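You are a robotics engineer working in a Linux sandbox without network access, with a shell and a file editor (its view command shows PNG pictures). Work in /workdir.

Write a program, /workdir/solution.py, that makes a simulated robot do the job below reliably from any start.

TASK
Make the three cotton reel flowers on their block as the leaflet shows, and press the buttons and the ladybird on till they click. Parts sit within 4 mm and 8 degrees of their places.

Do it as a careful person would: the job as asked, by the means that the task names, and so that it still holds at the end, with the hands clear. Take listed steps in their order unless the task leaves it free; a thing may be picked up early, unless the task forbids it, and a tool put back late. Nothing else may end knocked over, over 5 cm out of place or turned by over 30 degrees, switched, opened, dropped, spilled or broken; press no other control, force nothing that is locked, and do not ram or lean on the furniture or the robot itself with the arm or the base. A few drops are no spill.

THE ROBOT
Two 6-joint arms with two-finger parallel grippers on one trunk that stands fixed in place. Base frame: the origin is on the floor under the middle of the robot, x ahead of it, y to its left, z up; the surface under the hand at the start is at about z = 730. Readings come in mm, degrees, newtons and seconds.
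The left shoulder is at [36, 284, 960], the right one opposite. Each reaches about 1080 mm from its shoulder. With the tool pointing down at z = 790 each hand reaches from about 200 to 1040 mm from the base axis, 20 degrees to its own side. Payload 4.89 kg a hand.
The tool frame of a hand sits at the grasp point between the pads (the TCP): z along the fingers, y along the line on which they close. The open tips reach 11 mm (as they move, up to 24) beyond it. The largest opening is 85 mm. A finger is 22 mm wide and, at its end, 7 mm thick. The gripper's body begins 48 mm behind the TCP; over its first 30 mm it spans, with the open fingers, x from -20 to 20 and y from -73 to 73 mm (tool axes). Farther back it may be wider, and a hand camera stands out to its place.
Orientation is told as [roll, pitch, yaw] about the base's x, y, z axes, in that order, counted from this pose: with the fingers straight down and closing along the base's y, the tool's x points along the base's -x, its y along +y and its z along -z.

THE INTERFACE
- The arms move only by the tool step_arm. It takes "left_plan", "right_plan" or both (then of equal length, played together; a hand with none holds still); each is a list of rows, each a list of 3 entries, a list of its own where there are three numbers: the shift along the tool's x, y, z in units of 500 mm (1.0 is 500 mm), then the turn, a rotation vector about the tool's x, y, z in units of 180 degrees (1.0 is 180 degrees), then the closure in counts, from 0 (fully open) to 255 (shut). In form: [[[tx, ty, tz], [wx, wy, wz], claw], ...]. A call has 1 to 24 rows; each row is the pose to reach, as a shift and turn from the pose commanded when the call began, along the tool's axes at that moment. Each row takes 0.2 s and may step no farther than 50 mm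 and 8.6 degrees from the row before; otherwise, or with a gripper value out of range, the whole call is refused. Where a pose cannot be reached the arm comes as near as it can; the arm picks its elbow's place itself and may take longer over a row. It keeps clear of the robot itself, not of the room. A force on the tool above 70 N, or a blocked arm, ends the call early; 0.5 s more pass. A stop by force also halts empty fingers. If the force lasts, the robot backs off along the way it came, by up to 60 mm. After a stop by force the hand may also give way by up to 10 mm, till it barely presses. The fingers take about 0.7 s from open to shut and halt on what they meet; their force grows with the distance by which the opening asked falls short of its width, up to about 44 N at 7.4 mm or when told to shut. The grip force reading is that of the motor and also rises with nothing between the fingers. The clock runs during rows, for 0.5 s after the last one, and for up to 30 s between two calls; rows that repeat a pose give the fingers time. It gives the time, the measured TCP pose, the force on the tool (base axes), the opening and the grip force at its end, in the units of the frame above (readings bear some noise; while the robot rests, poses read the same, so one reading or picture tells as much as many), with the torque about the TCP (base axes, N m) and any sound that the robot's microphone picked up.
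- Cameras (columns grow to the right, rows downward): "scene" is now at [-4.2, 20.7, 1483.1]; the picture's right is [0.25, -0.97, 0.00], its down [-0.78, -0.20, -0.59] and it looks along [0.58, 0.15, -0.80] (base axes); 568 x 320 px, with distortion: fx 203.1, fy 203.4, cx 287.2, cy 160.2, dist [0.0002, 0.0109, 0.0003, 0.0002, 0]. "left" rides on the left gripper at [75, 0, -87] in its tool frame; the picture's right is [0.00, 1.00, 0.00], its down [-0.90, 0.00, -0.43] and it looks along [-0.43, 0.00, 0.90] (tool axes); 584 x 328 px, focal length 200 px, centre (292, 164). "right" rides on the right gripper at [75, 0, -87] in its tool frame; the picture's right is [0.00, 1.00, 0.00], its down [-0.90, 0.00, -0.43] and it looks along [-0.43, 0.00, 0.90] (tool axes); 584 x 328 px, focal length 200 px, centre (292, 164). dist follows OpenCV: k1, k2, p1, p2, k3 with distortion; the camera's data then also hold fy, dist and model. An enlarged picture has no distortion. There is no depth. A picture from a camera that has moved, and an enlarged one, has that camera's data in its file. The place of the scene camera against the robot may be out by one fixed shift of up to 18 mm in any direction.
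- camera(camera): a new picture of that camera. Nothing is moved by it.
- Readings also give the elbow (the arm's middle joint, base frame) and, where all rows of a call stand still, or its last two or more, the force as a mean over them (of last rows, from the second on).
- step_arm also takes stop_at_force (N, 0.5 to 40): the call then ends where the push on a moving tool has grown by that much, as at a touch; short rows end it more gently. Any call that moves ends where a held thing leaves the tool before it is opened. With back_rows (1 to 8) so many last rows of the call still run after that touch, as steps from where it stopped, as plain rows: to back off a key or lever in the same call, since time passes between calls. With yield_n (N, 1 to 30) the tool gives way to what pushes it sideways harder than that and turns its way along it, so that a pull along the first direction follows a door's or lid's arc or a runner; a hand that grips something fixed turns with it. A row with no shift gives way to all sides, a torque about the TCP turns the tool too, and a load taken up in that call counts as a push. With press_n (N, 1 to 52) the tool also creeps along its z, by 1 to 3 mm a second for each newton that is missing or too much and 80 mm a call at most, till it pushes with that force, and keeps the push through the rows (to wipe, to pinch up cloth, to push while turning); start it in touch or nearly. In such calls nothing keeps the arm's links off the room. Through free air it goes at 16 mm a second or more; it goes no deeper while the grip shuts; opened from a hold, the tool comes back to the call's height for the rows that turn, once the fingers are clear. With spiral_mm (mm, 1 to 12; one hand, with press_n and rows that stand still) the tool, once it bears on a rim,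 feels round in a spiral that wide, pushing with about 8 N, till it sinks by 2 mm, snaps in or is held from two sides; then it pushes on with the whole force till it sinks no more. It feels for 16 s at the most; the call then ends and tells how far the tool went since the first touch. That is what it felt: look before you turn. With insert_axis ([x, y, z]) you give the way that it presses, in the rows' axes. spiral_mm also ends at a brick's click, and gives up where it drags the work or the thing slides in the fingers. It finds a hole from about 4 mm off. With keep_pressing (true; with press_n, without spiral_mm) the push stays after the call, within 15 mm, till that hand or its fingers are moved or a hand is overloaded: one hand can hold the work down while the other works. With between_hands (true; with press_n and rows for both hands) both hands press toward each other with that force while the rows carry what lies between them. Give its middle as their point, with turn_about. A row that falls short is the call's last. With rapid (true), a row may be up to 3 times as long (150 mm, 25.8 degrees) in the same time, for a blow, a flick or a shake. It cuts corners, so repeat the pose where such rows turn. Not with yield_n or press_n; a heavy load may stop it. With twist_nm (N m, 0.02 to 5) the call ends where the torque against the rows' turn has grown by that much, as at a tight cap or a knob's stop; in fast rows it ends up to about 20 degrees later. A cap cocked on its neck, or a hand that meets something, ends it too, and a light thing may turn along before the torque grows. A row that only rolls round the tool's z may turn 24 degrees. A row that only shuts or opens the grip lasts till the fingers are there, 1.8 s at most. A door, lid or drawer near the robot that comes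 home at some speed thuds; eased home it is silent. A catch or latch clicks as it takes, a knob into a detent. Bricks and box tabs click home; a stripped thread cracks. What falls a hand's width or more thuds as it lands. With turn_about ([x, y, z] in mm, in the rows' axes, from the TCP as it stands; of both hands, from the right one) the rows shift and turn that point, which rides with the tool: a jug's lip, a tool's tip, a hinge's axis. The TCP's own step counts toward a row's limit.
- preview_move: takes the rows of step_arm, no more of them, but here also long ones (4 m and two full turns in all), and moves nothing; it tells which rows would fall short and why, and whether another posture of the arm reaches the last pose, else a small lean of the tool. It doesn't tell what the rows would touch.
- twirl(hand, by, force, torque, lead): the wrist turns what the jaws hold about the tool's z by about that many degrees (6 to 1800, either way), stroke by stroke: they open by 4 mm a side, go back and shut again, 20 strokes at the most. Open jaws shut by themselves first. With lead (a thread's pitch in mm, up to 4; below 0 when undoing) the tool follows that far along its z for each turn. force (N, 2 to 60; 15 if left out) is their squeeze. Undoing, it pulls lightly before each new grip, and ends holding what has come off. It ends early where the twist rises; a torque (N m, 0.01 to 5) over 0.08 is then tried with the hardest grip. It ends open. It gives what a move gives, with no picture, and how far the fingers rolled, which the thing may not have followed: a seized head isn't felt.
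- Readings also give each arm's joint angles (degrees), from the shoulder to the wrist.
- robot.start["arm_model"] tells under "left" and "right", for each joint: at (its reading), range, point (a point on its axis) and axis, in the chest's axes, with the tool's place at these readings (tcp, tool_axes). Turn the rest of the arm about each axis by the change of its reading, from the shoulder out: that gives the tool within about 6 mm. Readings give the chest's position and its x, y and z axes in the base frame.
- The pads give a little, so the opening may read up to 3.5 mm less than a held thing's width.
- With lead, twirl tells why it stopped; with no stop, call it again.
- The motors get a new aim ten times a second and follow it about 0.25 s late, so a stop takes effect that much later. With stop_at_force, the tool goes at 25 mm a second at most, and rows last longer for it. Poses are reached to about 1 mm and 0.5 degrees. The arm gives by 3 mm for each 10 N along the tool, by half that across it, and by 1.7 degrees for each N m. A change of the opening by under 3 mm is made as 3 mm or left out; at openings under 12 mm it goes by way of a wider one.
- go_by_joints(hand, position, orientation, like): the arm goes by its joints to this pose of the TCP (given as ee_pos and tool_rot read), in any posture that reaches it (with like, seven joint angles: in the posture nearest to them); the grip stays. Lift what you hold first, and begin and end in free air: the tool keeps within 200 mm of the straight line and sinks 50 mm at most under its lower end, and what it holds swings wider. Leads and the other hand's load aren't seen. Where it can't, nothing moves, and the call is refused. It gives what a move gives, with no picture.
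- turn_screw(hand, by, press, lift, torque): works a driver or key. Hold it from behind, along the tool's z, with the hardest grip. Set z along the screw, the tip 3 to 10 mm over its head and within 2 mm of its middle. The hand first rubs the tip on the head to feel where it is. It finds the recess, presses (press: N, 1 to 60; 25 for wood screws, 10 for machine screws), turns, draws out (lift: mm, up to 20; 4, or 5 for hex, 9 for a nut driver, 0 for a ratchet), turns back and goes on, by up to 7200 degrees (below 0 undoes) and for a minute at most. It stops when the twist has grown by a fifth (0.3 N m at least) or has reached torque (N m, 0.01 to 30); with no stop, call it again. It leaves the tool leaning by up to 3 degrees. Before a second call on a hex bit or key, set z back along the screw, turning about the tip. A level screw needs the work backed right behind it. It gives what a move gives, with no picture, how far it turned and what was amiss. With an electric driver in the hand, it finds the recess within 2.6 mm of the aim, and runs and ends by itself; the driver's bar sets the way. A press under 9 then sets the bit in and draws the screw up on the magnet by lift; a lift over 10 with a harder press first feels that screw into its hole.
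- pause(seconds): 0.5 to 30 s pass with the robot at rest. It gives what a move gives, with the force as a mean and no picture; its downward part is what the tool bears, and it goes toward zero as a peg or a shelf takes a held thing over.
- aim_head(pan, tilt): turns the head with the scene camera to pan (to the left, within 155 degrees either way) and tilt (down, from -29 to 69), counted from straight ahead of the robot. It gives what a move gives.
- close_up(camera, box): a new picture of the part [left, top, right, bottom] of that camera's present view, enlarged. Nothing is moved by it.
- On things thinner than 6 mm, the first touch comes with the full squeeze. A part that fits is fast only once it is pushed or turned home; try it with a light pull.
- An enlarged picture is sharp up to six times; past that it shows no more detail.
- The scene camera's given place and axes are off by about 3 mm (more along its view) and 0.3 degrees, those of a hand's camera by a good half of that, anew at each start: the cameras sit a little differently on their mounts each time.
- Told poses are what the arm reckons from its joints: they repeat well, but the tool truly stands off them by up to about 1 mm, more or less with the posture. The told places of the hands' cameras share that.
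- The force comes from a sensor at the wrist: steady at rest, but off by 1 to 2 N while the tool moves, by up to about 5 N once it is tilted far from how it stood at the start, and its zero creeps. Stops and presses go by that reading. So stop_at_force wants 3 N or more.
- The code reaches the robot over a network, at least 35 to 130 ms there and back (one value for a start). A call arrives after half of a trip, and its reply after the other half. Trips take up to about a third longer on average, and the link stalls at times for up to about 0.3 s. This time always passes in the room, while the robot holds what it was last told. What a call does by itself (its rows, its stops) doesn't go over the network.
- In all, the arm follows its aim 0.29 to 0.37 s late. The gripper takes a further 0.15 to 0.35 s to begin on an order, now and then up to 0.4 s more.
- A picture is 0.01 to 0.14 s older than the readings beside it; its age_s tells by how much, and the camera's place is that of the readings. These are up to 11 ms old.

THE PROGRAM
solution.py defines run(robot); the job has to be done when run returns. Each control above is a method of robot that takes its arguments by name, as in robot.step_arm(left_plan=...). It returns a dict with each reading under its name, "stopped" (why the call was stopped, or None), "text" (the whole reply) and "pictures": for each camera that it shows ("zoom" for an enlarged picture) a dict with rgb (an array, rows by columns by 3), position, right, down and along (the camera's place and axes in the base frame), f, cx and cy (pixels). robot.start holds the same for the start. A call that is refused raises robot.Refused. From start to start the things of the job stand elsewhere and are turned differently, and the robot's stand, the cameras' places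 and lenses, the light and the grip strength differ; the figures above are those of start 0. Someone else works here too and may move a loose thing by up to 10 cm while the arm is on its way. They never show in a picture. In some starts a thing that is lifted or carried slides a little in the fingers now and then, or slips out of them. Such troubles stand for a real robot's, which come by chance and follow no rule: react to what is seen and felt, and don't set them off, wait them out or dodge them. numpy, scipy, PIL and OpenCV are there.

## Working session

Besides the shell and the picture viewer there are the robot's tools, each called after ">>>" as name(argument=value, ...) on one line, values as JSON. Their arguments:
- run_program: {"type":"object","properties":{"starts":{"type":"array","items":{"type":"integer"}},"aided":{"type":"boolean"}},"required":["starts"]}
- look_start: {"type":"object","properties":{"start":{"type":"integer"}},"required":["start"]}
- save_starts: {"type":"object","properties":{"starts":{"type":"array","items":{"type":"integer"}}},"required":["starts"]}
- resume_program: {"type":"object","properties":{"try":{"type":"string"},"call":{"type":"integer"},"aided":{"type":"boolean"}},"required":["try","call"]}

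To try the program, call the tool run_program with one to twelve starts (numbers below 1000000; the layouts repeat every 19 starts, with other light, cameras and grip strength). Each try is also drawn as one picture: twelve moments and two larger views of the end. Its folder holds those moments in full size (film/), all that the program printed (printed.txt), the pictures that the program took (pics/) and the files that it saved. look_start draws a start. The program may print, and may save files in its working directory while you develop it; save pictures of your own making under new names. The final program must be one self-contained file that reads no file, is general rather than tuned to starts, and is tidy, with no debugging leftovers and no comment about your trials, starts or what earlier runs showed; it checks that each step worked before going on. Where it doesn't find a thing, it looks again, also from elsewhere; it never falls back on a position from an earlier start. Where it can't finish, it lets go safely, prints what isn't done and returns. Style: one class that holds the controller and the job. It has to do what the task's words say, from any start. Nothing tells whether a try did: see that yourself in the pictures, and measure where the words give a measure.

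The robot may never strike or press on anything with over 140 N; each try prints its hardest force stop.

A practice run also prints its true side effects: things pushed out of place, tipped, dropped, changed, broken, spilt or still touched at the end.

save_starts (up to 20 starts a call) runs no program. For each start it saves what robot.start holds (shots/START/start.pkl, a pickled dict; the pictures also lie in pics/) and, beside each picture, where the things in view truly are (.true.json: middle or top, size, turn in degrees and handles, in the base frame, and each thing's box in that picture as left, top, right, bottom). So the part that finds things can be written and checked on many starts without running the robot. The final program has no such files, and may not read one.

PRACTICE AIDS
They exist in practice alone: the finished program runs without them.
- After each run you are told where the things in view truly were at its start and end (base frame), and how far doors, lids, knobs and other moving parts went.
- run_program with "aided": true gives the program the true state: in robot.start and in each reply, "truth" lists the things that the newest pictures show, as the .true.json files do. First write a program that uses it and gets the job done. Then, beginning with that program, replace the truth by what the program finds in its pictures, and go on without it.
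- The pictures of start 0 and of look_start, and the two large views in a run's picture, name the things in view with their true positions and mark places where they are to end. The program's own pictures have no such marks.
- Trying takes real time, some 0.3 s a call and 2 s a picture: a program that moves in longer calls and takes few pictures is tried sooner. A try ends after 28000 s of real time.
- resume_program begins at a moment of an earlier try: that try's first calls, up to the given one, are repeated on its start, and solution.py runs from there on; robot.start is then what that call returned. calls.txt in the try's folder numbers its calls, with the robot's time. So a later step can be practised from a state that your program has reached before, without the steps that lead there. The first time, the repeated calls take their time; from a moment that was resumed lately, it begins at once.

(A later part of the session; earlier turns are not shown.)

```bash
cd /workdir && sed -n 1,470p src/c_job.py
```

```text
# ---------------------------------------------------------------- the controller and the job

class FlowerMaker:
    """Works with one hand at a time while the other is parked. A step that goes wrong raises RuntimeError."""

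    def __init__(self, robot):
        self.robot = robot
        self.state = robot.start
        self.shoulder = np.add(robot.start["arm_model"]["left"]["point"][0], robot.start["chest position"])
        self.cameras = {name: camera_of(picture) for name, picture in robot.start["pictures"].items()}
        self.mounts = {hand: np.eye(4) for hand in SIDES}
        self.scene_shift = np.zeros(3)
        self.casts = {}
        self.hand, self.opening = "left", WIDE
        self.table, self.doubt, self.wall_margin = 730.0, 25.0, 0.0
        self.block = self.leaflet = None
        self.boards, self.rack, self.standing, self.things = [], [], [], []
        self.parts = leaflet_steps()
        self.part = self.parts[0]
        self.held = None

    # ------------------------------------------------------------ reach and room

    def tcp(self):
        pose = shift(*self.state[self.hand + "_ee_pos"])
        pose[:3, :3] = Rotation.from_euler("xyz", self.state[self.hand + "_tool_rot"], degrees=True).as_matrix()
        return pose @ DOWN

    def arm(self, hand, pose):
        """The arm's posture at a tool pose: wrist roll, stretch and points on its links; None if it has none."""
        mirror = np.array([1.0, SIDES[hand], 1.0])
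        x, _, z, point = pose[:3].T * mirror
        wrist = point - 242 * z
        offset = wrist - self.shoulder
        if norm(offset[:2]) < 200:
            return None
        heading = np.arctan2(offset[1], offset[0]) + np.arcsin(134 / norm(offset[:2]))
        ahead = np.array([np.cos(heading), np.sin(heading), 0])
        across = np.array([-ahead[1], ahead[0], 0])
        link = unit(np.cross(z, across))
        knuckle = wrist - 100 * link
        out, up = (knuckle - self.shoulder) @ ahead, knuckle[2] - self.shoulder[2]
        stretch = np.hypot(out, up)
        if not 140 < stretch < 813 or abs(z @ across) > 0.9:
            return None
        rise = np.arctan2(up, out) + np.arccos((425 ** 2 + stretch ** 2 - 392 ** 2) / (850 * stretch))
        elbow = self.shoulder + 425 * (np.cos(rise) * ahead + np.sin(rise) * UP)
        links = np.vstack([np.linspace(elbow, knuckle + 134 * across, 5),
                           [knuckle + 67 * across, knuckle - 20 * link, wrist + 20 * link, wrist - 20 * z]])
        roll = np.degrees(np.arctan2(np.cross(link, x) @ z, -link @ x)) * SIDES[hand]
        return Record(roll=roll, stretch=stretch, links=links * mirror)

    def obstacles(self, floor=0.0):
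        """All that the arm keeps clear of, as prisms; a floor fills the room up to that height over the table."""
        table, leaflet = self.table, self.leaflet
        prisms = [prism(leaflet, table + floor, 5000),
                  prism(leaflet @ shift(x=FAR_WALL + 100), 3000, self.wall_margin, 100, 2000),
                  prism(leaflet @ shift(y=LEFT_WALL + 100), 3000, self.wall_margin, 2000, 100)]
        prisms += [prism(leaflet @ shift(x=96 + 5.6 * k), table + 22.1 * (k + 1), 0, 96 - 5.6 * k, 210) for k in range(12)]
        prisms += [prism(board, table + BOARD_HEIGHT, 0, 140, 100) for board in self.boards]
        prisms += self.rack + [thing.prism for thing in self.standing + self.things]
        if self.block is not None:
            prisms.append(prism(self.block, self.block[2, 3], 0, 125, 44))
            for part in self.parts:
                if part.placed:
                    seat = self.block @ part.seat
                    prisms.append(prism(seat, seat[2, 3] + part.shape.height, part.shape.radius))
        return np.array(prisms) + self.doubt * np.eye(8)[6]

    def tall(self, obstacles):
        """The obstacles that nothing can be laid on."""
        return obstacles[obstacles[:, 7] > self.table + BOARD_HEIGHT + 1]

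    def clearance(self, hand, pose, spheres, obstacles):
        """The least gap between the obstacles and the arm with these spheres at a tool pose; -inf if it can't get there."""
        arm = self.arm(hand, pose)
        if arm is None or abs(arm.roll) > 174:
            return -np.inf
        points = np.vstack([carry(pose, spheres[:, :3]), arm.links])
        return (gaps(points, obstacles) - np.r_[spheres[:, 3], np.full(len(arm.links), 65)]).min()

    def bulk(self):
        """The working hand as spheres in the tool's frame: with the part that it holds, or else at any opening."""
        if self.held is None:
            return ANY_OPENING
        shape = self.held.part.shape
        count = int(shape.height / shape.radius / 2) + 1
        centres = carry(inverse(self.held.grip), np.outer((np.arange(count) + 0.5) * shape.height / count, UP))
        return np.r_[hand_spheres(self.held.width), np.c_[centres, np.full(count, np.hypot(shape.radius, shape.height / count / 2))]]

    def awkwardness(self, hand, pose):
        """A cost that grows toward the limits of the arm; inf too near them."""
        arm = self.arm(hand, pose)
        if arm is None or not 150 < arm.stretch < 803 or abs(arm.roll) > 168:
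            return np.inf
        return (arm.roll / 120) ** 4 + max(220 - arm.stretch, arm.stretch - 760, 0) / 20

    def strain(self, hand, pose, opening, obstacles, rise):
        """The cost of working at a pose that is reached from so high above; inf where there is no room."""
        if pose[2, 2] > -0.28:
            return np.inf
        spheres = hand_spheres(opening)
        room = self.clearance(hand, shift(z=9) @ pose, spheres, obstacles)
        touch = self.clearance(hand, pose, spheres, obstacles) if room > 0 else -np.inf
        if touch < -1.5:
            return np.inf
        posture = max(self.awkwardness(hand, pose), self.awkwardness(hand, shift(z=rise) @ pose))
        return (4 - 4 * touch) * (touch < 0.2) + 0.5 * max(10 - room, 0) + posture

    # ------------------------------------------------------------ moving

    def line(self, start, end, stride=45.0):
        """Poses from one to another in steps that a row may take, turning the way the wrist is free to."""
        (tilt, yaw), (last_tilt, last_yaw) = split(start @ DOWN), split(end @ DOWN)
        spin, tip = wrap(last_yaw - yaw), last_tilt - tilt
        first, last = self.arm(self.hand, start), self.arm(self.hand, end)
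        if first and last:
            spin += 360 * round((last.roll - first.roll - spin) / 360)
        angle = np.hypot(spin, norm(tip)) + 0.5 * min(abs(spin), norm(tip))
        count = int(max(norm(end[:3, 3] - start[:3, 3]) / stride, angle / 8)) + 1
        return [shift(*(start + t * (end - start))[:3, 3]) @ turn(*tilt + t * tip) @ turn(z=yaw + t * spin) @ DOWN
                for t in np.arange(1, count + 1) / count]

    def rows(self, base, poses):
        claw, rows, last = round(255 * (1 - self.opening / WIDE)), [], np.zeros(3)
        for pose in poses:
            step = inverse(base) @ pose
            short = rotvec(step)
            last = min((short, short - 360 * unit(short)), key=lambda vector: norm(vector - last))
            rows.append([list(step[:3, 3] / 500), list(last / 180), claw])
        return {self.hand + "_plan": rows}

    def follow(self, poses, **options):
        """Runs through poses; False if something stopped the arm."""
        base = self.tcp()
        for first in range(0, len(poses), 20):
            chunk = poses[first:first + 20]
            self.state = self.robot.step_arm(**self.rows(base, chunk), **options)
            sounds = self.state["text"].partition("heard:")[2].partition("\n")[0]
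            if "snap" in sounds or "click" in sounds:
                self.part.loose = False
            if self.held and self.state[self.hand + "_opening"] < self.held.width / 2:
                self.held = None
                self.part.placed = norm((self.tcp() - self.block @ self.part.seat)[:2, 3]) < 35  # it may be on its seat
                raise RuntimeError("it slipped out of the fingers")
            if self.state["stopped"]:
                return False
            base = chunk[-1]
        return True

    def move(self, goal, stride=45.0, **options):
        return self.follow(self.line(self.tcp(), goal, stride) + [goal], **options)

    def feel(self, goal, stride=4.0, force=5.0):
        """Moves slowly and stops at a touch; gives how far it stayed from the goal."""
        self.move(goal, stride, stop_at_force=force)
        return norm(goal[:3, 3] - self.tcp()[:3, 3])

    def press(self, poses, force, **options):
        """Runs through poses while pushing straight down."""
        self.follow(poses, press_n=force, insert_axis=list(-self.tcp()[2, :3]), **options)

    def line_up(self, goal):
        """Creeps onto a pose that is near."""
        self.move(goal, 5.0)
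        for _ in range(4):
            error = goal[:3, 3] - self.tcp()[:3, 3]
            if norm(error[:2]) < 0.3:
                break
            self.follow([shift(*0.7 * error) @ self.tcp()] * 2)

    def set_opening(self, opening):
        self.opening = opening
        self.follow([self.tcp()] * 2)

    def crossing(self, start, goal, obstacles):
        """The corners of the lowest clear way up, across and down."""
        bulk = self.bulk()
        for height in np.arange(min(start[2, 3], goal[2, 3]), 1250, 20):
            way = [shift(z=max(height - pose[2, 3], 0)) @ pose for pose in (start, goal)]
            if all(self.clearance(self.hand, pose, bulk, obstacles) > 12 for pose in way[:1] + self.line(*way, 20)):
                return way + [goal]
        return None

    def route(self, goal):
        """The poses of a clear way to a goal that the robot says it can take, or None."""
        start, obstacles = self.tcp(), self.obstacles(floor=55)
        detour = tool((470, 200 * SIDES[self.hand], 1090), 0)
        for stops in ([start, goal], [start, detour, goal]):
            legs = [self.crossing(a, b, obstacles) for a, b in zip(stops, stops[1:])]
            if all(legs):
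                corners = [start] + sum(legs, [])
                poses = [pose for a, b in zip(corners, corners[1:]) if not np.allclose(a, b) for pose in self.line(a, b) + [b]]
                if self.allowed(poses + [goal]):
                    return poses + [goal]
        return None

    def allowed(self, poses):
        try:
            reply = self.robot.preview_move(**self.rows(self.tcp(), poses[::-max(len(poses) // 24 + 1, 2)][::-1]))
        except self.robot.Refused:
            return False
        return "fall short" not in reply["text"]

    def travel(self, goal):
        """Goes to a pose round all obstacles, and feels its way down among the things; False if there is no way."""
        poses = self.route(goal)
        if poses is None:
            return False
        places = np.array([pose[:3, 3] for pose in [self.tcp()] + poses])
        steps, hanging = np.diff(places, axis=0), self.held.part.shape.height if self.held else 0
        sinking = (steps[:, 2] < -1 - 0.3 * norm(steps)) & (places[1:, 2] - hanging < self.table + HEADROOM)
        first = sinking.argmax() if sinking.any() else len(poses)
        fast, slow = poses[:first], poses[first:]
        arrived = self.follow(fast + fast[-1:]) and self.follow(slow, stop_at_force=15)
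        if not arrived or norm(self.tcp()[:3, 3] - goal[:3, 3]) > 15:
            self.wall_margin += 15
            raise RuntimeError("the arm was held up on its way")
        return True

    def back_out(self, least):
        """Feels its way straight up, by so much or as much more as leaves the fingers room to open and shut."""
        start, obstacles = self.tcp(), self.obstacles()
        rises = (z for z in np.arange(least, 250, 5) if self.clearance(self.hand, shift(z=z) @ start, ANY_OPENING, obstacles) > 8)
        self.feel(shift(z=next(rises, least)) @ start, 5.0, 10.0)

    def park(self):
        """Takes the working hand up and back, out of the other's way and of the head camera's view."""
        goal = tool((300, 290 * SIDES[self.hand], 1400), 0)
        if norm(self.tcp()[:3, 3] - goal[:3, 3]) < 10 or self.leaflet is not None and self.travel(goal):
            return
        x, y, z = self.tcp()[:3, 3]
        if z < 980:
            self.feel(shift(z=980 - z) @ self.tcp(), 5.0, 15.0)
        self.move(tool((min(x, 500), np.clip(y, -350, 350), 1150), 0))
        self.move(goal)

    def use(self, hand):
        if hand != self.hand:
            self.park()
            self.hand, self.opening = hand, WIDE

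    # ------------------------------------------------------------ looking

    def view(self, point=None, half=None, camera=None):
        """A view from the working hand: the whole one, or one enlarged to so many mm round a point."""
        camera = camera or self.hand
        lens = self.cameras[camera]
        if camera in SIDES:
            lens.pose = self.tcp() @ MOUNT @ self.mounts[camera]
        if point is None:
            view = make_view(self.robot.camera(camera=camera)["pictures"][camera])
        else:
            size = self.robot.start["pictures"][camera]["rgb"].shape[1::-1]
            reach = np.array([1.78, 1]) * half * lens.focal / max(depth_of(lens, point), 50)
            centre = np.clip(project(lens, point), 0, size)
            box = np.clip([centre - reach, centre + reach], 0, size).ravel().tolist()
            view = make_view(self.robot.close_up(camera=camera, box=box)["pictures"]["zoom"])
        if camera in SIDES:
            view.pose[:3, 3] = self.tcp()[:3, 3] - view.pose[:3, :3] @ inverse(MOUNT)[:3, 3]
            view.pose = view.pose @ self.mounts[camera]
        else:
            view.pose[:3, 3] += self.scene_shift
        view.tint -= self.casts.get(camera, 0)
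        return view

    def balance(self, camera, views):
        cast = colour_cast(views)
        self.casts[camera] = self.casts.get(camera, 0) + cast
        for view in views:
            view.tint -= cast

    def viewpoints(self, point, spots, liking):
        """Sets of clear tool poses that have a point at these spots, or as much farther off as is needed."""
        obstacles, bulk = self.obstacles(), self.bulk()
        screens = obstacles[(norm(obstacles[:, :2] - point[:2]) > 20) | (obstacles[:, 7] < point[2])]
        leans = [upright(self.tcp() @ DOWN) @ DOWN @ turn(y=lean) for lean in (0, 25, -20)]
        options = []
        for number, first in enumerate(leans if liking is None else [liking] + leans[:1]):
            for spin, scale in itertools.product(range(-150, 181, 30), (1, 1.25, 1.55, 1.9, 2.3, 2.8)):
                aim = shift(*point) @ turn(z=spin) @ shift(*-first[:3, 3]) @ first
                poses = [aim @ shift(*-CAMERA_PLACE - (spot - CAMERA_PLACE) * scale) for spot in spots]
                if all(self.clearance(self.hand, pose, bulk, obstacles) > 14 for pose in poses):
                    sights = [np.linspace(point, carry(pose, CAMERA_PLACE), 25)[4:] for pose in poses]
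                    hidden = sum(gaps(sight, screens).min() < 6 for sight in sights)
                    cost = 3 * scale + abs(spin) / 100 + 2 * bool(number) + 2 * hidden
                    options.append((cost + max(self.awkwardness(self.hand, pose) for pose in poses), poses))
        return [poses for _, poses in ranked(options)]

    def visit(self, point, spots, liking=None):
        """Takes the hand to places from which its camera sees a point, and yields at each."""
        seen, self.opening = 0, self.opening if self.held else WIDE
        for poses in self.viewpoints(point, spots, liking)[:8]:
            for pose in sorted(poses, key=lambda p: norm(p[:3, 3] - self.tcp()[:3, 3])):
                if not self.travel(pose):
                    break
                seen += 1
                yield
            if seen >= len(spots):
                return

    def look(self, point, spots, shots, liking=None):
        """For each of the shots (a middle and a half width), views from several places round a point; None if there
        are no such places. It looks with the hand that holds a part, or else with whichever can get there."""
        hands = sorted(SIDES, key=lambda name: (130 - point[1]) * SIDES[name] - 300 * (name == self.hand))
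        for hand in [self.hand] if self.held else hands:
            self.use(hand)
            views = [[self.view(*shot) for shot in shots] for _ in self.visit(point, spots, liking)]
            if len(views) >= 2:
                return list(zip(*views))
        return None

    def overview(self):
        """The table from above, put together from views of the head camera."""
        self.park()
        tiles = [self.view(np.array([540, y, self.table]), 240, "scene") for y in (560, 280, 0, -260)]
        if "scene" not in self.casts:
            self.balance("scene", tiles)
        return mosaic(tiles, self.table)

    def distant_leaves(self, view):
        found = clumps(view, "green", self.table + BLOCK_HEIGHT, table_mask(view, self.leaflet))
        return [leaf for leaf in found if 45 < leaf.area < 220 and max(leaf.box[1]) < 35]

    def loose_things(self, view):
        """The coloured things that a view shows on the table, apart from the parts that are fitted."""
        free = table_mask(view, self.leaflet)
        for part in self.parts:
            if part.placed:
                radius = part.shape.radius + 9
                blank(free, view, carry(self.block @ part.seat, lathe([(radius, -4), (radius, part.shape.height + 4)])))
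        found = [clump for colour in HUES for clump in clumps(view, colour, self.table + 14, free, 4.0)]
        return [size_up(clump, self.table) for clump in found
                if clump.vivid > 0.19 and clump.area > 120 and (clump.colour != "green" or max(clump.box[1]) > 50)]

    def spot_block(self, view):
        """Notes roughly where a distant view shows the block, if that is not where it was."""
        block, count = match_leaves(self.distant_leaves(view), self.block)
        if count > 5.5 and (self.block is None or norm(carry(block, LEAVES) - carry(self.block, LEAVES)).max() > 8):
            self.block = block

    def survey(self, view=None):
        """Notes where the block and the loose things are now."""
        view = view or self.overview()
        self.spot_block(view)
        self.things = self.loose_things(view)

    def map_room(self):
        """Finds the leaflet, which also tells where the walls are, the two boards and the rack of stems."""
        view = self.overview()
        self.leaflet = find_leaflet(view, self.table)
        self.boards = find_boards(view, self.leaflet)
        self.survey(view)
        self.standing = [thing for thing in self.things if thing.foot is not None]
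        feet = [thing.foot - self.leaflet[:3, 3] for thing in self.standing]
        self.rack = [prism(shift(*foot) @ self.leaflet, self.table + RACK_HEIGHT, 4, 15, 32) for foot in feet]

    def find_block(self, views, slack=5.0):
        """Measures the block by its leaves in close views; False if they don't show within so far of their places."""
        leaves = [leaf for view in views for leaf in whole_leaves(view, self.table + BLOCK_HEIGHT)]
        pairs = pair_leaves(leaves, self.block, slack)
        if len(pairs) < max(3, 0.7 * len(leaves)):
            return False

        def moved(by):
            return self.block @ shift(*by[:2]) @ turn(z=by[2])

        block = moved(least_squares(lambda by: np.r_[leaf_misses(pairs, moved(by)), 0.05 * by], np.zeros(3),
                                    loss="soft_l1", f_scale=0.3).x)
        if np.median(abs(leaf_misses(pairs, block))) > 0.8:
            return False
        self.block = block
        return True

    def track_block(self, views):
        """Measures the block in close views, after a look from higher up if it isn't where it was."""
        if self.find_block(views):
            return True
        for _ in self.visit(self.block[:3, 3] + 130 * UP, OVERHEAD):
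            self.spot_block(self.view())
        return self.find_block(views, 12.0)

    def view_seat(self, part, height, liking=None):
        """Yields close views of what reaches so high over a part's seat, each time from elsewhere, and tracks the block."""
        for spots in (PAST, ASIDE, ASIDE * (1, -1, 1), PAST):
            top = carry(self.block @ part.seat, height * UP)
            views = self.look(top, spots, [(top - 25 * UP, 50), (self.block[:3, 3], 135)], liking)
            if views and (self.track_block(views[1]) or part.guide) and norm(carry(self.block @ part.seat, height * UP) - top) < 10:
                yield views[0]

    def calibrate(self, hand):
        """Finds how a hand's camera sits on its mount from views of the block; False if they disagree."""
        self.use(hand)
        centre, side, views = self.block[:3, 3], SIDES[hand], []
        for yaw, lean in ((0, -25), (0, 0), (-60 * side, 25), (-100 * side, 0), (100 * side, 0), (120 * side, 25)):
            for pose in (tool(centre, yaw * share, lean) @ shift(z=-far) for far in (110, 170) for share in (1, 0.6)):
                clear = self.clearance(self.hand, pose, ANY_OPENING, self.obstacles()) > 14
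                if clear and self.awkwardness(self.hand, pose) < 3 and self.travel(pose):
                    views.append(self.view(centre, 120))
                    break
        if len(views) < 3:
            return False
        self.balance(self.hand, views)
        leaves = [whole_leaves(view, centre[2]) for view in views]
        block, count = max(map(match_leaves, leaves), key=lambda match: match[1])
        pairs = pair_leaves(sum(leaves, []), block, 12) if count > 5 else []
        if len(pairs) < 15:
            return False
        told = [view.pose for view in views]

        def misfit(x):
            for view, pose in zip(views, told):
                view.pose = pose @ shift(*x[:3]) @ turn(*x[3:6])
            return np.r_[leaf_misses(pairs, block @ shift(*x[6:9]) @ turn(z=x[9])), 0.1 * x[:3], x[3:6], 0.3 * x[8]]

        x = least_squares(misfit, np.zeros(10), loss="soft_l1", f_scale=0.3).x
        if np.percentile(abs(misfit(x)), 85) > 0.6:
            return False
        self.mounts[self.hand] = self.mounts[self.hand] @ shift(*x[:3]) @ turn(*x[3:6])
        self.block = block @ shift(*x[6:9]) @ turn(z=x[9])
        self.table = self.block[2, 3] - BLOCK_HEIGHT
        return True

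    def align_scene(self):
        """Finds the shift of the head camera that lays its view of the leaves on the measured block; False if none does."""
        leaves = self.distant_leaves(self.overview())
        block, count = match_leaves(leaves)
        if count < 5.5:
            return False
        pairs, view = pair_leaves(leaves, block, 5), leaves[0].view
        told = view.pose

        def misfit(by):
            view.pose = shift(*by) @ told
            return np.r_[leaf_misses(pairs, self.block), 0.05 * by]

        by = least_squares(misfit, np.zeros(3), loss="soft_l1").x
        if norm(by) > 35:
            return False
        self.scene_shift, self.doubt = self.scene_shift + by, 0.0
        return True

    def sweep(self):
        """Yields wide views of the whole table from the hand cameras."""
        for y, x in itertools.product((0, -260, -420, 260, 480), (-200, -20)):
            point = carry(self.leaflet, (x, y, 0))
            self.use("left" if point[1] > 130 else "right")
            for _ in self.visit(point + 130 * UP, OVERHEAD):
                yield self.view()

    def prepare(self):
        """Finds the block and tunes all three cameras on it."""
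        self.use("right")
        for _ in range(3):
            self.map_room()
            for view in self.sweep() if self.block is None else ():
                self.spot_block(view)
                if self.block is not None:
                    break
            if self.block is not None and self.calibrate("right") and self.calibrate("left") and self.align_scene():
                self.map_room()
                return
        raise RuntimeError("the block was not found")

    # ------------------------------------------------------------ finding a part

    def sightings(self, shape):
        """Yields the things that may be a part: from memory, from a new survey, then from the hand cameras."""
        def likeliest(things, count, limit):
```

```bash
cd /workdir && sed -n 470,910p src/c_job.py
```

```text
        def likeliest(things, count, limit):
            return [thing for cost, thing in ranked((unlikeness(t, shape), t) for t in things)[:count] if cost < limit]

        yield from likeliest(self.things, 1, 1.4)
        self.survey()
        yield from likeliest(self.things, 3, 1.4)
        tried = []
        for view in self.sweep():
            for thing in likeliest(self.loose_things(view), 2, 1.8):
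                if all(norm(thing.middle - other) > 25 for other in tried):
                    tried.append(thing.middle)
                    yield thing
        yield from likeliest(self.things, 3, np.inf)

    def examine(self, shape, near):
        """The pose of a loose part of this shape near a point, or None."""
        far, half = (1.4, 100) if shape.kind == "stem" else (1.0, shape.radius + 26)
        for _ in range(3):
            found = self.look(near, CAMERA_PLACE + far * (AROUND - CAMERA_PLACE), [(near, half)])
            if found is None:
                return None
            views = found[0]
            pose, quality = trace_stem(shape, views, near, self.table) if shape.kind == "stem" else search(shape, views, near)
            if pose is None:
                return None
            offset, near = middle_of(shape, pose) - near, middle_of(shape, pose)
            if not -5 < near[2] - self.table < 130 or norm(offset) > 130:
                return None
            if norm(offset) < (30 if shape.kind == "stem" else 20):
                break
        if quality < 0.3:
            return None
        if shape.kind != "stem" and norm(split(pose)[0]) < (9 if shape.radius < 15 else 4):
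            level = shift(*near) @ turn(z=split(pose)[1]) @ shift(z=-shape.height / 2)
            pose = refine(shape, level, views, 1.2, (20, 20, 20, 0.01, 0.01, 60))[0]
        return pose

    def locate(self, part):
        """The pose of a loose part; everything else on the table is noted anew as an obstacle."""
        for sighting in self.sightings(part.shape):
            pose = self.examine(part.shape, sighting.middle)
            if pose is not None:
                self.survey()
                middle = middle_of(part.shape, pose)
                self.things = [thing for thing in self.things if thing.colour != sighting.colour or not covers(thing, middle)]
                self.standing = [thing for thing in self.standing if norm((thing.foot - middle)[:2]) > 20]
                return pose
        raise RuntimeError("it was not found")

    # ------------------------------------------------------------ choosing a grip

    def pickings(self, hand, part, pose, holds):
        """The ways to grip a part where it lies, best first: each with its cost, the part's pose and the grip."""
        shape, obstacles, options, senses = part.shape, self.obstacles(), [], [pose]
        if shape.kind == "reel":  # either end may go on top
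            senses = [p for p in (pose, pose @ shift(z=shape.height) @ turn(y=180)) if p[2, 2] > -0.5]
        for sense in senses:
            level = np.degrees(np.arctan2(sense[2, 1], sense[2, 0])) if abs(sense[2, 2]) < 0.99 else 0
            for spin, choice in itertools.product(level + np.arange(0, 360, 11.25), holds):
                grip = turn(z=spin) @ choice.pose
                tcp = sense @ grip
                if abs(tcp[2, 1]) < 0.6:
                    cost = choice.cost + 5 * abs(tcp[2, 1]) + self.strain(hand, tcp, choice.width + 14, obstacles, shape.standoff)
                    cost += 8 * sum(norm((tcp - old)[:3, 3]) < 15 and abs(tcp[:3, 1] @ old[:3, 1]) > 0.95 for old in part.tried)
                    if shape.kind == "ladybird":  # it sits still between the pads by its flanks, or head on
                        cost += np.interp(abs(wrap(spin, 180)), (0, 11, 34, 45, 56, 67.5, 79), (2, 9, 9, 5, 4, 0, 4))
                    options.append((cost, Record(pose=sense, grip=grip, width=choice.width)))
        return ranked(options)

    def placings(self, hand, part, grip, width):
        """The poses on its seat that a part can be given with this grip, best first."""
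        obstacles, seat = self.obstacles(), self.block @ part.seat
        poses = [seat @ turn(z=spin) for spin in np.arange(0, 359, part.shape.period or 15)]
        return ranked((self.strain(hand, pose @ grip, width + 12, obstacles, part.entry + 30), pose) for pose in poses)

    def direct_ways(self, hand, part, pose):
        """The grips with which a hand can take a part from a pose straight to its seat, best first."""
        options = []
        for cost, way in self.pickings(hand, part, pose, part.shape.holds)[:40]:
            options += [(cost + more, way) for more, _ in self.placings(hand, part, way.grip, way.width)[:1]]
            if len(options) >= 8:
                break
        return ranked(options)

    def free_spots(self, part):
        """A few flat places with room round them, near the block, from which a hand can take a part to its seat."""
        spots = [carry(self.leaflet, (x, y, 0)) for x in range(-280, -50, 30) for y in range(-130, 131, 26)]
        spots += [carry(board, (x, y, BOARD_HEIGHT)) for board in self.boards for x in range(-100, 101, 25) for y in (-55, 0, 55)]
        options = [(norm(spot - self.block[:3, 3]) - 4 * min(room, 90), spot)
                   for spot, room in zip(spots, gaps(np.array(spots), self.tall(self.obstacles()))) if room > 45]
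        handy = (spot for _, spot in ranked(options)[:24:2] if any(self.direct_ways(hand, part, shift(*spot)) for hand in SIDES))
        return list(itertools.islice(handy, 4))

    def restings(self, hand, shape, way, spots, tilt):
        """The poses in which a part in this grip can be let go at these spots, tipped by so much, best first."""
        axis, obstacles = way.grip[:3, 1] * tilt, self.obstacles()
        rest = max((turn(*axis), turn(*-axis)), key=lambda pose: -(pose @ way.grip)[2, 2])
        rest = shift(*-middle_of(shape, rest)[:2], -min(carry(rest, piece.points)[:, 2].min() for piece in shape.solids)) @ rest
        goals = [shift(*spot) @ turn(z=yaw) @ rest for spot in spots for yaw in range(0, 360, 45)]
        goals = [goal for goal in goals if gaps(spine_of(shape, goal), self.tall(obstacles)).min() > 28]
        options = ranked((self.strain(hand, goal @ way.grip, way.width + 12, obstacles, 40), goal) for goal in goals)
        return [goal for cost, goal in options if cost < 8]

    def staging_ways(self, hand, part, pose):
        """Yields grips, each with the poses at which the hand can then set a part down so that it lies better."""
        shape, spots = part.shape, self.free_spots(part)
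        ways = self.pickings(hand, part, pose, shape.holds + shape.turning)
        for tilt in [90] if shape.kind == "stem" else range(0, min(int(norm(split(pose)[0])), 80) + 1, 10):
            for _, way in ways[:30]:
                goals = self.restings(hand, shape, way, spots, tilt)
                if goals:
                    yield way, goals

    def rollings(self, hand, part, pose):
        """The series of strokes with which a hand can roll a lying stem or reel to where it has more room, best first."""
        shape, obstacles, options = part.shape, self.obstacles(), []
        if shape.kind not in ("stem", "reel") or abs(pose[2, 2]) > 0.5:
            return []
        spine, across = spine_of(shape, pose), unit(np.cross(UP, pose[:3, 2]))
        for away in (across, -across):
            cramps = [np.maximum(shape.radius - 1 - gaps(spine + far * away, obstacles), 0).sum() for far in range(42)]
            for count, (_, _, gained) in enumerate(rolling_strokes(spine[0], shape.radius, away, 1), 1):
                grips = self.pickings(hand, part, shift(*(gained - 3) * away) @ pose, shape.holds + shape.turning)
                if not grips:
                    continue
                for (number, centre), side in itertools.product(list(enumerate(spine))[2:-3], (1, -1)):
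                    strokes = rolling_strokes(centre, shape.radius, away, side)[:count]
                    ends = shift(*4 * away) @ strokes[0][0], strokes[-1][1]
                    strain = max(self.strain(hand, shift(z=2) @ end, 0, obstacles, 40) for end in ends)
                    options.append((sum(cramps[:int(gained)]) / 10 + grips[0][0] + strain + abs(number - 6.5) / 2, strokes))
        return [strokes for _, strokes in ranked(options)]

    # ------------------------------------------------------------ handling

    def grip(self, part, way):
        """Closes the fingers on a part where it lies; gives the way back out, or None if the hand can't get there."""
        shape, pose = part.shape, way.pose
        back = shift(*(shape.standoff + part.entry * part.placed) * (pose[:3, 2] if pose[2, 2] > 0.7 else UP))
        self.opening = min(way.width + 14, WIDE)
        if self.route(pose @ way.grip) is None or not self.travel(back @ pose @ way.grip):
            return None
        view = self.view(middle_of(shape, pose), max(shape.radius, shape.height / 2) + 12)
        seen, share = refine(shape, pose, [view], 2.0, (0.3, 0.3, 0.2, 0.1, 0.1, 1))
        if share < 0.25:
            raise RuntimeError("it has been moved")
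        part.tried.append(seen @ way.grip)
        if self.feel(seen @ way.grip) > 2.5:
            raise RuntimeError("the fingers met something on their way down")
        self.set_opening(0)
        if abs(self.state[self.hand + "_opening"] - way.width) > 4:
            raise RuntimeError("the fingers did not close on it")
        self.held = Record(part=part, grip=inverse(seen) @ self.tcp(), width=way.width, origin=seen)
        return back

    def pick(self, part, way):
        """Grips a part and lifts it; False if the hand can't get there."""
        back = self.grip(part, way)
        if back is not None and self.feel(back @ self.tcp(), 5.0, 15.0) > 5:
            raise RuntimeError("it is stuck")
        return back is not None

    def let_go(self, rise):
        width, self.held = self.held.width, None
        self.set_opening(min(width + 12, WIDE))
        self.back_out(rise)

    def roll(self, strokes):
        """Rolls a part along under the tips of the shut fingers; False if the hand can't get there."""
        self.opening = 0
        if self.route(strokes[0][0]) is None or not self.travel(shift(z=40) @ strokes[0][0]):
            return False
        for start, end, _ in strokes:
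            self.line_up(shift(z=5) @ start)
            self.feel(shift(z=-3) @ start, 1.5, 4.0)
            if self.tcp()[2, 3] > start[2, 3] + 3:
                break
            self.press([self.tcp()] * 3 + self.line(self.tcp(), end @ inverse(start) @ self.tcp(), 2.5), 6)
            self.move(shift(z=8) @ self.tcp(), 2.0)
        self.back_out(20)
        return True

    def feel_round(self):
        """Searches in a spiral for the hole or peg that the held part has just missed."""
        self.press([self.tcp()] * 2, 5, spiral_mm=5)

    def set_down(self, goals):
        """Lowers the held part toward the first of these poses in reach till it touches down, and lets go."""
        shape, grip = self.held.part.shape, self.held.grip
        for goal in goals[:8]:
            if self.route(goal @ grip) and self.travel(shift(z=shape.standoff) @ goal @ grip):
                self.line_up(shift(z=0.5 * shape.standoff) @ goal @ grip)
                break
        self.feel(shift(z=self.table - 10 - (self.tcp() @ inverse(grip))[2, 3]) @ self.tcp(), 3.0)
        pose = self.tcp() @ inverse(grip)
        if shape.kind == "stem" and pose[2, 2] > 0.9 and pose[2, 3] > self.table + STEM_FOOT + 10:
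            self.feel_round()
        self.let_go(shape.standoff)

    def check_grip(self):
        """Measures how the part lies in the fingers."""
        shape, pose = self.held.part.shape, self.tcp() @ inverse(self.held.grip)
        view = self.view(middle_of(shape, pose), max(shape.radius, shape.height / 4) + 14)
        seen, share = fit_held(shape, pose, self.held.grip, view)
        if share < 0.3:
            raise RuntimeError("it sits askew in the fingers")
        self.held.grip = inverse(seen) @ self.tcp()

    def inspect(self, part, views):
        """The pose of a part on its seat, as these views show it, and how well it suits them."""
        seat, shape = self.block @ part.seat, part.shape
        spins = (0, -shape.period / 3, shape.period / 3) if shape.kind == "flower" else (0,)
        spread = (4, 4, 2, 2, 2, 20 if shape.period else 0.01)
        return max((refine(shape, seat @ turn(z=spin), views, 6.0, spread) for spin in spins), key=lambda fit: fit[1])

    def find_mouth(self, part):
        """Measures where the held part starts to engage: the top of its pin or peg, or the rim of its hole."""
        options = self.placings(self.hand, part, self.held.grip, self.held.width)
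        if not options:
            raise RuntimeError("this grip leaves no room at its seat")
        for views in self.view_seat(part, part.entry, options[0][1] @ self.held.grip):
            if not part.guide:
                return carry(self.block @ part.seat, part.entry * UP)
            guide, share = self.inspect(part.guide, views)
            if share > 0.3:
                return carry(guide, carry(inverse(part.guide.seat) @ part.seat, part.entry * UP))
        if part.guide:
            part.guide.done = False
        raise RuntimeError("its seat was not found")

    def lower(self, part, seat, mouth, offset):
        """Threads the held part on, aiming so far beside the mouth, and takes it down to its seat; False if it missed."""
        aside, engaged = shift(*(mouth - seat[:3, 3])[:2]), min(0.6 * part.entry, 12)

        def at(height):
            return shift(*offset) @ aside @ shift(z=height) @ seat @ self.held.grip

        def height():
            return (self.tcp() - at(0))[2, 3]

        self.line_up(at(part.entry + 4))
        self.feel(at(part.entry - engaged), 1.5, 4.0)
        if height() > part.entry - 0.55 * engaged and not part.guide and not from_side(self.held.grip):
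            self.feel_round()  # only where neither the part nor what it goes on would give way
        if height() > part.entry - 0.55 * engaged:
            self.move(at(part.entry + 6), 3.0)
            return False
        self.held.grip = inverse(aside @ shift(z=height()) @ seat) @ self.tcp()
        if part.shape.kind != "ladybird" and height() > 2:
            self.feel(shift(z=max(height() - 20, 0.4 * height())) @ seat @ self.held.grip, 3.0)
        return True

    def hover(self, part, mouth):
        """Holds the part upright just above its mouth, measured anew in the fingers; gives its pose on the seat."""
        for _ in range(3):
            for _, seat in self.placings(self.hand, part, self.held.grip, self.held.width)[:6]:
                above = shift(*mouth - seat[:3, 3] + 18 * UP) @ seat @ self.held.grip
                if self.route(seat @ self.held.grip) and self.travel(above):
                    break
            else:
                raise RuntimeError("there is no way to its seat")
            self.check_grip()
            if norm(split(self.tcp() @ inverse(self.held.grip))[0]) < 5:
                return seat
        raise RuntimeError("it sits askew in the fingers")

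    def insert(self, part):
        """Takes the held part to its pin, peg or hole and threads it on; gives its pose on the seat."""
        row = [np.array([x, 0, 0]) for x in (0, 1.2, -1.2, 2.4, -2.4, 3.6, -3.6)]
        ring = [1.3 * np.array([np.cos(a), np.sin(a), 0]) for a in np.radians([60, 240, 120, 300])]
        for offsets in (row[:1], row, row[:1] + ring):
            mouth = self.find_mouth(part)
            seat = self.hover(part, mouth)
            facing_tool = upright(self.tcp() @ DOWN)[:3, :3]
            if any(self.lower(part, seat, mouth, facing_tool @ offset) for offset in offsets):
                return seat
        raise RuntimeError("it did not go on")

    def settle(self, part, seat):
        """Pushes the held part down on its seat and lets go. The ladybird would turn between the pads under a push,
        so it is left on its peg for the fingertips."""
        part.placed = True
        if part.shape.kind != "ladybird":
            for force in (5, 10, 16):
                if self.feel(shift(z=-2) @ seat @ self.held.grip, 4.0, force) < 4.5 or part.loose:
                    break
            self.press_home(part)
        self.let_go(part.entry + 25)

    def press_home(self, part):
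        """Pushes harder and harder on a button or the ladybird till it has clicked."""
        for force in (10, 18, 28, 38, 50):
            if part.loose:
                self.press([self.tcp()] * 6, force)

    def tamp(self, part, pose):
        """Presses a part home with the tips of the shut fingers."""
        top, obstacles = carry(pose, (0, 0, part.shape.height + fingertip(0))), self.obstacles()
        self.opening = 0
        poses = [tool(top, yaw) for yaw in range(0, 360, 30)]
        for _, goal in ranked((self.strain(self.hand, shift(z=8) @ p, 0, obstacles, 30), p) for p in poses)[:4]:
            if self.travel(shift(z=25) @ goal):
                self.feel(shift(z=-4) @ goal, 2.0)
                self.press_home(part)
                part.loose = False
                self.back_out(25)
                return

    # ------------------------------------------------------------ the job

    def fit(self, part):
        """One try at taking a part from where it lies to its seat, or else to a better place to take it from."""
        pose = self.locate(part)
        if norm((pose - self.block @ part.seat)[:2, 3]) < 6:
            part.placed = True
            return
        hands = sorted(SIDES, key=lambda hand: hand != self.hand)
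        direct = [(cost + 2 * (hand != self.hand), (hand, way)) for hand in hands for cost, way in self.direct_ways(hand, part, pose)[:4]]
        for _, (hand, way) in ranked(direct):
            self.use(hand)
            if self.pick(part, way):
                self.settle(part, self.insert(part))
                return
        for hand in hands:
            for way, goals in itertools.islice(self.staging_ways(hand, part, pose), 4):
                self.use(hand)
                if self.pick(part, way):
                    self.set_down(goals)
                    self.survey()
                    return
        for hand in hands:
            for strokes in self.rollings(hand, part, pose)[:6]:
                self.use(hand)
                if self.roll(strokes):
                    self.survey()
                    return
        raise RuntimeError("no hand can take it")

    def measure(self, part):
        """Where a part is on its seat and where it should be, or None if it isn't there. A button turns with its flower."""
        shape, looks = part.shape, 0
        for looks, views in enumerate(self.view_seat(part, shape.height), 1):
            seat, (pose, share) = self.block @ part.seat, self.inspect(part, views)
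            if share > 0.3:
                marker = part.guide if shape.kind == "button" else part
                yaw = split(pose if marker is part else self.inspect(marker, views)[0])[1]
                twist = wrap(yaw - split(seat)[1], marker.shape.period) if marker.shape.period else 0
                return pose, shift(*seat[:3, 3]) @ turn(z=split(pose)[1] - twist)
            if looks == 2:
                break
        if not looks:
            raise RuntimeError("its seat could not be seen")
        return None

    def trim(self, part, pose, goal):
        """Takes hold of a part on its seat and sets it straight."""
        if part.shape.kind == "button":
            pose = upright(pose)
        part.placed = False
        ways = self.pickings(self.hand, part, pose, part.shape.holds)
        part.placed = True
        for _, way in ways[:4]:
            if self.grip(part, way) is not None:
                self.check_grip()
                self.line_up(shift(z=pose[2, 3] - goal[2, 3]) @ goal @ self.held.grip)
                self.settle(part, goal)
                return

    def check(self, part):
        """Looks at a fitted part, and either passes it, corrects it or takes it for lost."""
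        found = self.measure(part)
        if found is None:
            for other in self.parts[self.parts.index(part):]:
                if np.allclose(other.seat[:2, 3], part.seat[:2, 3]):
                    other.placed = other.done = False
                    other.loose = other.shape.kind in CLICKING
            raise RuntimeError("it is not on its seat")
        pose, goal = found
        ends = np.outer((0, part.shape.height), UP)
        offset = norm(carry(pose, ends) - carry(goal, ends + SNAP_TRAVEL * part.loose * UP)).max()
        angle = norm(rotvec(inverse(goal) @ pose))
        fast = part.shape.kind == "ladybird" and not part.loose
        if (offset > 2.4 or angle > 5) and not fast and part.trims < 3:
            part.trims += 1
            self.trim(part, pose, goal)
        elif part.loose:
            self.tamp(part, pose)
        else:
            part.done, part.askew = True, offset > 4 or angle > 8

    def recover(self):
        """Puts down what the hand holds, gets clear and looks at the table anew."""
        if self.held and self.held.part.placed:
            self.let_go(self.held.part.entry + 25)
        elif self.held:
            shape, spots = self.part.shape, self.free_spots(self.part)
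            goals = [] if shape.kind == "stem" else self.restings(self.hand, shape, self.held, spots, 0)[:6]
            self.set_down(goals + [self.held.origin])
        else:
            self.set_opening(min(self.state[self.hand + "_opening"] + 12, WIDE))
            self.back_out(40)
        self.survey()

    def attempt(self, name, step, *arguments):
        """Runs a step; False, after saying why, if it went wrong."""
        try:
            step(*arguments)
        except (RuntimeError, self.robot.Refused) as trouble:
            print(f"{name}: {trouble}")
            return False
        return True

    def work_through(self):
        """Fits and checks the parts in their order, going back to any that has come off; False if one won't go."""
        while not all(part.done for part in self.parts):
            part = self.part = next(part for part in self.parts if not part.done)
            part.tries += 1
            if part.tries > 12:
                return False
            if not self.attempt(part.name, self.check if part.placed else self.fit, part):
                if not any(self.attempt("getting clear", self.recover) for _ in range(3)):
                    return False
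        return True

    def build(self):
        if self.attempt("getting ready", self.prepare) and self.work_through():
            for part in self.parts[-len(FLOWERS):]:  # a last look at each finished flower
                part.done = False
            self.work_through()
        if self.held:
            self.attempt("letting go", self.set_down, [])
        self.attempt("parking", self.park)
        undone = [part.name for part in self.parts if part.askew or not part.done]
        print("Not done: " + ", ".join(undone) if undone else "All three flowers and the ladybird are in place.")


def run(robot):
    FlowerMaker(robot).build()
```

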